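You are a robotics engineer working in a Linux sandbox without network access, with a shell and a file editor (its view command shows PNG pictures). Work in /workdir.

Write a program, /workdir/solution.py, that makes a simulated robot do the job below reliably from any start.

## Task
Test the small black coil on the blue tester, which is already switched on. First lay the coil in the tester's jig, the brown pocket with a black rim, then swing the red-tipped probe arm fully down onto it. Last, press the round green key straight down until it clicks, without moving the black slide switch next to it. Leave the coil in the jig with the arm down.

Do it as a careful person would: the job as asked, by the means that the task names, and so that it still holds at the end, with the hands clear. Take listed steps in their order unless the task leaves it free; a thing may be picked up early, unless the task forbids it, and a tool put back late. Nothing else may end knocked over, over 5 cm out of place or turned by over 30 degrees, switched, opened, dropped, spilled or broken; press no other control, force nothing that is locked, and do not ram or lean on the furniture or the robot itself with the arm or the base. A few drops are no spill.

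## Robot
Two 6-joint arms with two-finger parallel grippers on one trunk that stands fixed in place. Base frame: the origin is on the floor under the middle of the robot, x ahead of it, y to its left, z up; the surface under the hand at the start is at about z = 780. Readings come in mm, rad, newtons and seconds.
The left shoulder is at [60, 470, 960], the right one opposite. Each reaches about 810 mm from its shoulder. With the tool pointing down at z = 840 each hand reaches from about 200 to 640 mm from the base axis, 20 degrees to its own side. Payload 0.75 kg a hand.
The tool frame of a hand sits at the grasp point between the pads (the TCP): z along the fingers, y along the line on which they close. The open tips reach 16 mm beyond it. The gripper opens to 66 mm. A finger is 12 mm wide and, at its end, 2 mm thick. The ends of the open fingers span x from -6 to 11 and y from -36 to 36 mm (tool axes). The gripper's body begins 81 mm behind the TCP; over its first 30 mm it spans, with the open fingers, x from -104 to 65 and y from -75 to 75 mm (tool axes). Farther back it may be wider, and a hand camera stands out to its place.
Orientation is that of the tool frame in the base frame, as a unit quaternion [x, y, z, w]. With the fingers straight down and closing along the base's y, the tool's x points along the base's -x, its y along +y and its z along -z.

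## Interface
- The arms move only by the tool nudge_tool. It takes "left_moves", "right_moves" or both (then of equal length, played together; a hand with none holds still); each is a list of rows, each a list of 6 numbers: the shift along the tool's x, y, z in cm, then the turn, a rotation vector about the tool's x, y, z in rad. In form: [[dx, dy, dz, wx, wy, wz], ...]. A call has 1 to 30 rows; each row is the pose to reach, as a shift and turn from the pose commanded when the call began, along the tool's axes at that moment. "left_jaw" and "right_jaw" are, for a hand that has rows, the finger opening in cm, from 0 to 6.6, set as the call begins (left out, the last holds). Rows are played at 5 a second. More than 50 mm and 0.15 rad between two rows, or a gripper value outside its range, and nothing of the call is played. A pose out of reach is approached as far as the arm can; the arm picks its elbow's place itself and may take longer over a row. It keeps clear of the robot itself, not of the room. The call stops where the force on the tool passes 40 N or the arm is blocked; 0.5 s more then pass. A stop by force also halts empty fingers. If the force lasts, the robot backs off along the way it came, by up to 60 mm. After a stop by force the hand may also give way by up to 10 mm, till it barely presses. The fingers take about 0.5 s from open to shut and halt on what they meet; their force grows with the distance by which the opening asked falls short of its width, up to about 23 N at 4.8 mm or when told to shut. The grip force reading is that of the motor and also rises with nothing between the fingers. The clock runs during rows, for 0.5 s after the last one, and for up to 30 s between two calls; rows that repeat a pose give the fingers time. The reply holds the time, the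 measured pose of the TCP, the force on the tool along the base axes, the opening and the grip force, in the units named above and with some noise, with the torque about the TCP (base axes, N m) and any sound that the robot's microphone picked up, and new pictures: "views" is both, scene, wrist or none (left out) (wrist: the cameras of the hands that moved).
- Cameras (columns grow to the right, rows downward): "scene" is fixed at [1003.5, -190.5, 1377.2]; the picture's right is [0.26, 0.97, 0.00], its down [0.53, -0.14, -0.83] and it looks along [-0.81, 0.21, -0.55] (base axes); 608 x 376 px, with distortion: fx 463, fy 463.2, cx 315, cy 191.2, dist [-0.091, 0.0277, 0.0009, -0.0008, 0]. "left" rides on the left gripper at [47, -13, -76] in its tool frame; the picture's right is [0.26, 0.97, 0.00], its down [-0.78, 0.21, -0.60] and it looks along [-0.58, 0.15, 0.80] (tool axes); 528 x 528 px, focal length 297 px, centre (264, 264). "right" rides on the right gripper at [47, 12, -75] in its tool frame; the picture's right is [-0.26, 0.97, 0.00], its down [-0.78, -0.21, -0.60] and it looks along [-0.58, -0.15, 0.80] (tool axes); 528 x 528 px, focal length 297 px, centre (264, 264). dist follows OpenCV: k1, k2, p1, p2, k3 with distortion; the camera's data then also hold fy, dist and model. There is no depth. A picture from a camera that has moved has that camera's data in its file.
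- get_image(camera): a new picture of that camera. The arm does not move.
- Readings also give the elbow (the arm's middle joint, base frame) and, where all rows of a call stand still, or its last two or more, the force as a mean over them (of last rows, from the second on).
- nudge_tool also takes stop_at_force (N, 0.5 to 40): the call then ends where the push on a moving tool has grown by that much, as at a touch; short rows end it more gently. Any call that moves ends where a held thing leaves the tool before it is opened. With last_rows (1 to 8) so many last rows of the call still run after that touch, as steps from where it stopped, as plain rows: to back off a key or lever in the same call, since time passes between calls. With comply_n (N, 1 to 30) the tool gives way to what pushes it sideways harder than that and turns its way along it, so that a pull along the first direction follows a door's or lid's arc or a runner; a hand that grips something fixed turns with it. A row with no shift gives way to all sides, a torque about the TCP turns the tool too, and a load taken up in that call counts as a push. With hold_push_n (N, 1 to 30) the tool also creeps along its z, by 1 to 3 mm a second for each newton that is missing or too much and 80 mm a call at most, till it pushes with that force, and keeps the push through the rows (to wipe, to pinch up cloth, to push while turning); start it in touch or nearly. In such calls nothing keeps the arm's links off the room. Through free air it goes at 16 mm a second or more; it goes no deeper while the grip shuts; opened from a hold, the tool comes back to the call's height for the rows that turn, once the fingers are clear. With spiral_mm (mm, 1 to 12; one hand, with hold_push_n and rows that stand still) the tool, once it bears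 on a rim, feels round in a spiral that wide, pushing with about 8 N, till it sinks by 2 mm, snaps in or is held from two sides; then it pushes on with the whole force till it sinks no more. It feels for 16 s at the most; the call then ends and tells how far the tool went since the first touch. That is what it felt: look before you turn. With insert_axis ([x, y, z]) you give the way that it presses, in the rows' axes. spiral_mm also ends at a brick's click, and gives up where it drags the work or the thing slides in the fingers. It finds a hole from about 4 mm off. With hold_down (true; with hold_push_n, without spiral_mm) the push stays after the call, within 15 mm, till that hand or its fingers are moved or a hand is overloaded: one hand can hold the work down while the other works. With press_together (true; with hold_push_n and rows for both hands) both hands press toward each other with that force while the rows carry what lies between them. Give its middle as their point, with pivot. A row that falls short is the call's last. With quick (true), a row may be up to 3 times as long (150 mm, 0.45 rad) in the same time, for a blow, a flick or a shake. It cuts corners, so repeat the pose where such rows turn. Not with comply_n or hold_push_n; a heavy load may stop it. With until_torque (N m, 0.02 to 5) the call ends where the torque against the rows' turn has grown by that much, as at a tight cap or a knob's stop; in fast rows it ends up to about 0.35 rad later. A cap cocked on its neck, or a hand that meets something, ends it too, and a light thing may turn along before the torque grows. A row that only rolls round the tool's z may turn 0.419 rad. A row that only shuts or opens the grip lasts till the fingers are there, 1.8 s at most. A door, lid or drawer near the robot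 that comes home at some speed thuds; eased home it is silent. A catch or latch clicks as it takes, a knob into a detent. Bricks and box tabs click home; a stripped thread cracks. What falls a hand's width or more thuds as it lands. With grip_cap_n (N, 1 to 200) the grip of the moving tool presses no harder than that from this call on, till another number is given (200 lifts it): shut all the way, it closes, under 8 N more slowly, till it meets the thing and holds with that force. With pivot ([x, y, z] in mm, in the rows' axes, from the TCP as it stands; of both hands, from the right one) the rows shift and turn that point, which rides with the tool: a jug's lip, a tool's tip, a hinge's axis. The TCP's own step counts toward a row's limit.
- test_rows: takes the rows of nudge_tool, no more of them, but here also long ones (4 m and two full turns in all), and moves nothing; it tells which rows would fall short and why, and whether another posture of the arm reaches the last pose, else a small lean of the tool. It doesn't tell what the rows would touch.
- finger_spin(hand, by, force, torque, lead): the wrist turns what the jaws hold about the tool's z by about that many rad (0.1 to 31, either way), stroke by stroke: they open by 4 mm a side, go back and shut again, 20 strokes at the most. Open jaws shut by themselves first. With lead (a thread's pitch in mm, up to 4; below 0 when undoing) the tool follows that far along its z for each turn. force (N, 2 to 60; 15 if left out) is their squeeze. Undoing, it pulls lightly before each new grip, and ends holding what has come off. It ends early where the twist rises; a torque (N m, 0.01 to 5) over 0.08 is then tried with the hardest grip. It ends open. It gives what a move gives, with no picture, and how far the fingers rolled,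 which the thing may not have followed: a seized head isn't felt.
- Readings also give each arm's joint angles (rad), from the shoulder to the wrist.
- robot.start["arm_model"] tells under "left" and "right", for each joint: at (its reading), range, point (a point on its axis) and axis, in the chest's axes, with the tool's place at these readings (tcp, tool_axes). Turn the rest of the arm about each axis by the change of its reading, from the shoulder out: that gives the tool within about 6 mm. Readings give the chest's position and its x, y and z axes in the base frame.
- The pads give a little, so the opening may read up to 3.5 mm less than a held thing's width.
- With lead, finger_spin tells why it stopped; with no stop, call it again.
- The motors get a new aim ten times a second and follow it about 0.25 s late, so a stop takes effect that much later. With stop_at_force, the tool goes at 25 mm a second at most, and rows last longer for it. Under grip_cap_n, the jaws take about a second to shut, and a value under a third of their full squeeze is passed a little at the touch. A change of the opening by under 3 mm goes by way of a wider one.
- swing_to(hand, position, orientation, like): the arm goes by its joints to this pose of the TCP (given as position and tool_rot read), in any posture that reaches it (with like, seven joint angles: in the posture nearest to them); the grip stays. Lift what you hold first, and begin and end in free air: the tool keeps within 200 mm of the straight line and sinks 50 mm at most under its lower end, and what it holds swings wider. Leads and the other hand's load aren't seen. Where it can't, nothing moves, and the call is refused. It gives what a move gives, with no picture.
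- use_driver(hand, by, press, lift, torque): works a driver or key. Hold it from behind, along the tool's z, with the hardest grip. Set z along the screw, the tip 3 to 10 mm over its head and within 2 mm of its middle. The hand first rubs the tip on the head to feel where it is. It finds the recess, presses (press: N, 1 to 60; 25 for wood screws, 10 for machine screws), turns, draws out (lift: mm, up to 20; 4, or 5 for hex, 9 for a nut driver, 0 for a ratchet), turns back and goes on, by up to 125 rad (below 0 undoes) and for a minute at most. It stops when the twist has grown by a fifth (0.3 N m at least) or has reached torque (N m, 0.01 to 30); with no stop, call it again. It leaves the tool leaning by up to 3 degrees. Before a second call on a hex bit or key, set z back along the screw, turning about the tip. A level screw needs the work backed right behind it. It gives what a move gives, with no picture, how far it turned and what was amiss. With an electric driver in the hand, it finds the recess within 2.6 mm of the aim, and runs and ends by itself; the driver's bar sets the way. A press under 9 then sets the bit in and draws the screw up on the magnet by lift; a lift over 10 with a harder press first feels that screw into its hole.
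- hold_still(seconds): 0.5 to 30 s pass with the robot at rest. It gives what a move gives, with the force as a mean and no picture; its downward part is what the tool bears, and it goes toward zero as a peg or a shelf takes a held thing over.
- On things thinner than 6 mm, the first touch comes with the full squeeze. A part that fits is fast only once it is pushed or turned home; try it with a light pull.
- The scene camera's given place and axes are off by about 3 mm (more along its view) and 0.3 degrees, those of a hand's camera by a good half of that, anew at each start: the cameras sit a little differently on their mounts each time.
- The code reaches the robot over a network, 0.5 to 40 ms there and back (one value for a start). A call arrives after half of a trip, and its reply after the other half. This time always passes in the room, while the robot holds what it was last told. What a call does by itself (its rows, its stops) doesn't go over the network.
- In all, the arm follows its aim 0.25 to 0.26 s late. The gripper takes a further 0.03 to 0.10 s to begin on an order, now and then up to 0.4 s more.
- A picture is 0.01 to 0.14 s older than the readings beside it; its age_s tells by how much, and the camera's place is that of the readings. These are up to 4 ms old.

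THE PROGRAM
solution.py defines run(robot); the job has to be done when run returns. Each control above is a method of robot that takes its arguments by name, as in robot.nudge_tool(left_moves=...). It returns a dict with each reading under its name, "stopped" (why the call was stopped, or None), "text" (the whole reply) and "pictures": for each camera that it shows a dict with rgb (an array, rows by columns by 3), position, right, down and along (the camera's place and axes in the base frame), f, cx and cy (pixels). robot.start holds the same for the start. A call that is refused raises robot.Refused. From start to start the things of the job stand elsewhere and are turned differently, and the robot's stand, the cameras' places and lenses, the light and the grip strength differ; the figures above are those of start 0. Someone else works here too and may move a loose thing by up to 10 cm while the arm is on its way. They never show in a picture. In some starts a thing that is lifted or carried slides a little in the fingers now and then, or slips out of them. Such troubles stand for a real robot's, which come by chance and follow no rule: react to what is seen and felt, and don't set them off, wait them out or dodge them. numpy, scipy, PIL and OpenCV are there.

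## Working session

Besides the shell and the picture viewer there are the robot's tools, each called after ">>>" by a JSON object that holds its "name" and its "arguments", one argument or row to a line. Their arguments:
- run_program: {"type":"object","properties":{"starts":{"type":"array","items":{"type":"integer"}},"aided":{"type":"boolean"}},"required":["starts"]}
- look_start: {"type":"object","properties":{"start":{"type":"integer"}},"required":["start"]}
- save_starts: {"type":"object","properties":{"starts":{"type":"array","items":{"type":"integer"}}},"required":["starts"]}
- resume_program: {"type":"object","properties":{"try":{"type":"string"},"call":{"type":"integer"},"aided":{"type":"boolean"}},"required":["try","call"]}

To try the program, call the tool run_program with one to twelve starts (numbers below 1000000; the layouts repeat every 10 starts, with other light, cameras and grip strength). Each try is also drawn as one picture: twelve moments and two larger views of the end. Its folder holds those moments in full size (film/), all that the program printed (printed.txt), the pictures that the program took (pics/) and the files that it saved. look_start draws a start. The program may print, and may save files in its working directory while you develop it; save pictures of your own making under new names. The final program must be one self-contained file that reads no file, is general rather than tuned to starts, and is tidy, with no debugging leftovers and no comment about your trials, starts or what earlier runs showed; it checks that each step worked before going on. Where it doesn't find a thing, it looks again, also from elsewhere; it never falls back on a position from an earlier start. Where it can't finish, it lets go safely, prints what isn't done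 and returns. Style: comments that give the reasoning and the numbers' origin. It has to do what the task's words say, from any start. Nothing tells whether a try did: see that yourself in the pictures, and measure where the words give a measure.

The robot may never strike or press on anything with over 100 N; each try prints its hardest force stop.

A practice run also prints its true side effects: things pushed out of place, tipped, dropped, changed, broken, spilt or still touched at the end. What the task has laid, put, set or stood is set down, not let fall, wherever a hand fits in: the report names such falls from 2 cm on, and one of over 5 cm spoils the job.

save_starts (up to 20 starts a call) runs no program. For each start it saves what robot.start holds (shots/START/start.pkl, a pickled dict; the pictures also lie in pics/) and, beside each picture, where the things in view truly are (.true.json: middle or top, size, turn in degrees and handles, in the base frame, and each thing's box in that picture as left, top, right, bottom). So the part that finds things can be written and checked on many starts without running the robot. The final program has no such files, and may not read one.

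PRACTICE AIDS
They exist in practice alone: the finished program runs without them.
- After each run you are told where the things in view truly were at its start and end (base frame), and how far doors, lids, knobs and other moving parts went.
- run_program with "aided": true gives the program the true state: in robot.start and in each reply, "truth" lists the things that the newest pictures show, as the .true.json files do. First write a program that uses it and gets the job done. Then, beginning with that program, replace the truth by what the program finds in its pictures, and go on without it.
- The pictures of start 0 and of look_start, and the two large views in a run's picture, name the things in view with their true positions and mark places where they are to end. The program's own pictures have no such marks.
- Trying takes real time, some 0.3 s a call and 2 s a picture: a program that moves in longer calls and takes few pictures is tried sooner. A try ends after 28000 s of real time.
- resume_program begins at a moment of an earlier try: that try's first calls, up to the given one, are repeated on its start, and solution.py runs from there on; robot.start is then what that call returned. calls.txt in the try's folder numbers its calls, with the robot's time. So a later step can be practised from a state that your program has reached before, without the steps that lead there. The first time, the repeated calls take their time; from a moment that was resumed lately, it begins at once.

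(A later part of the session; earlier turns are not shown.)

View /workdir/dev/m2.png

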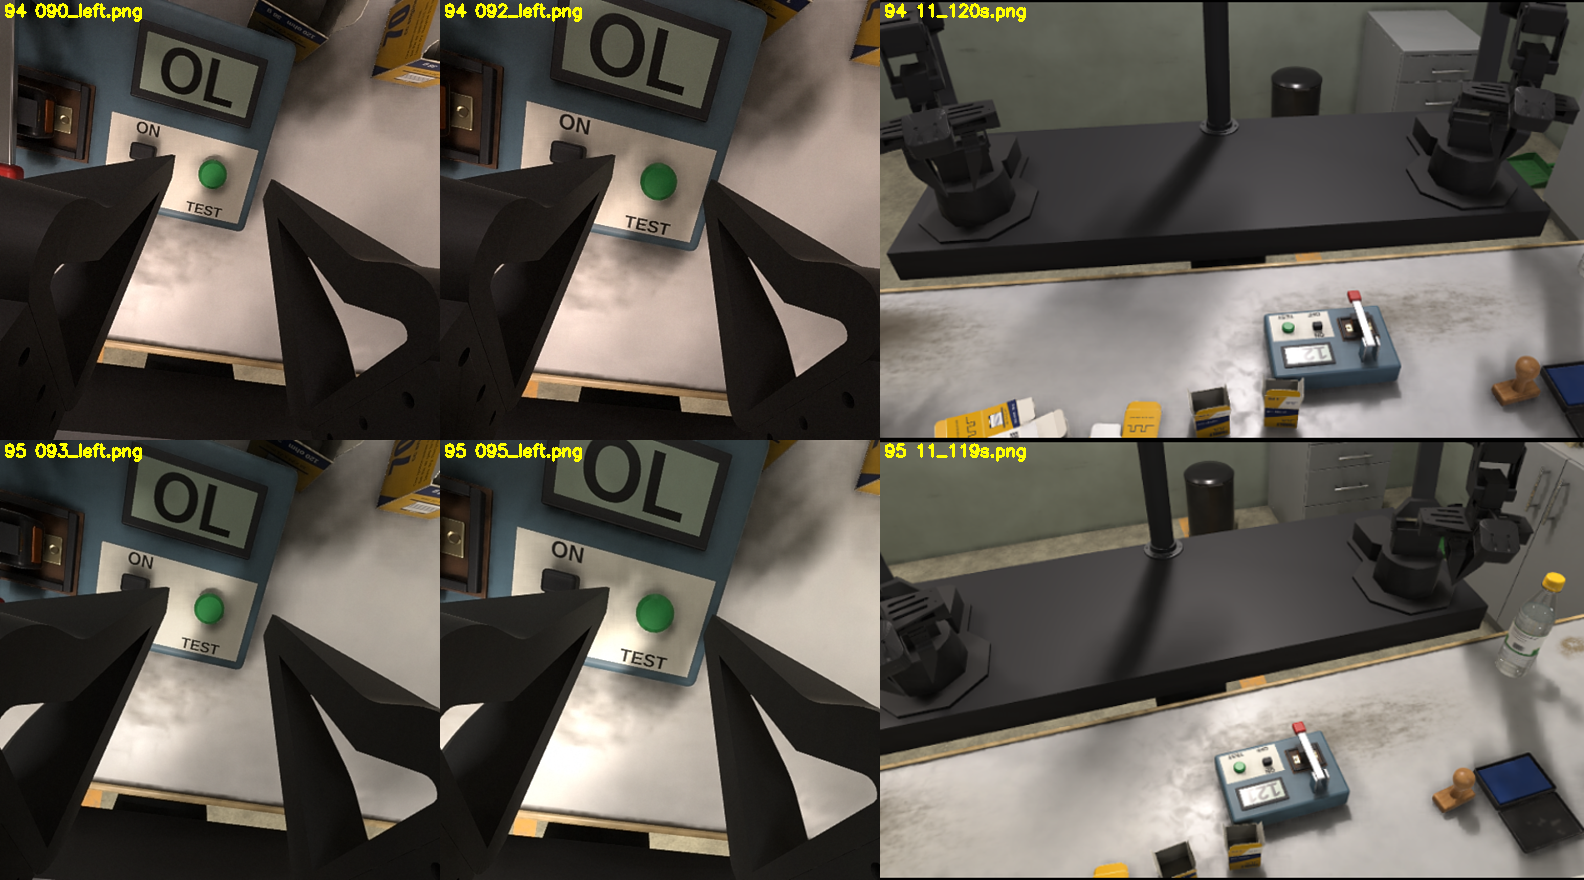

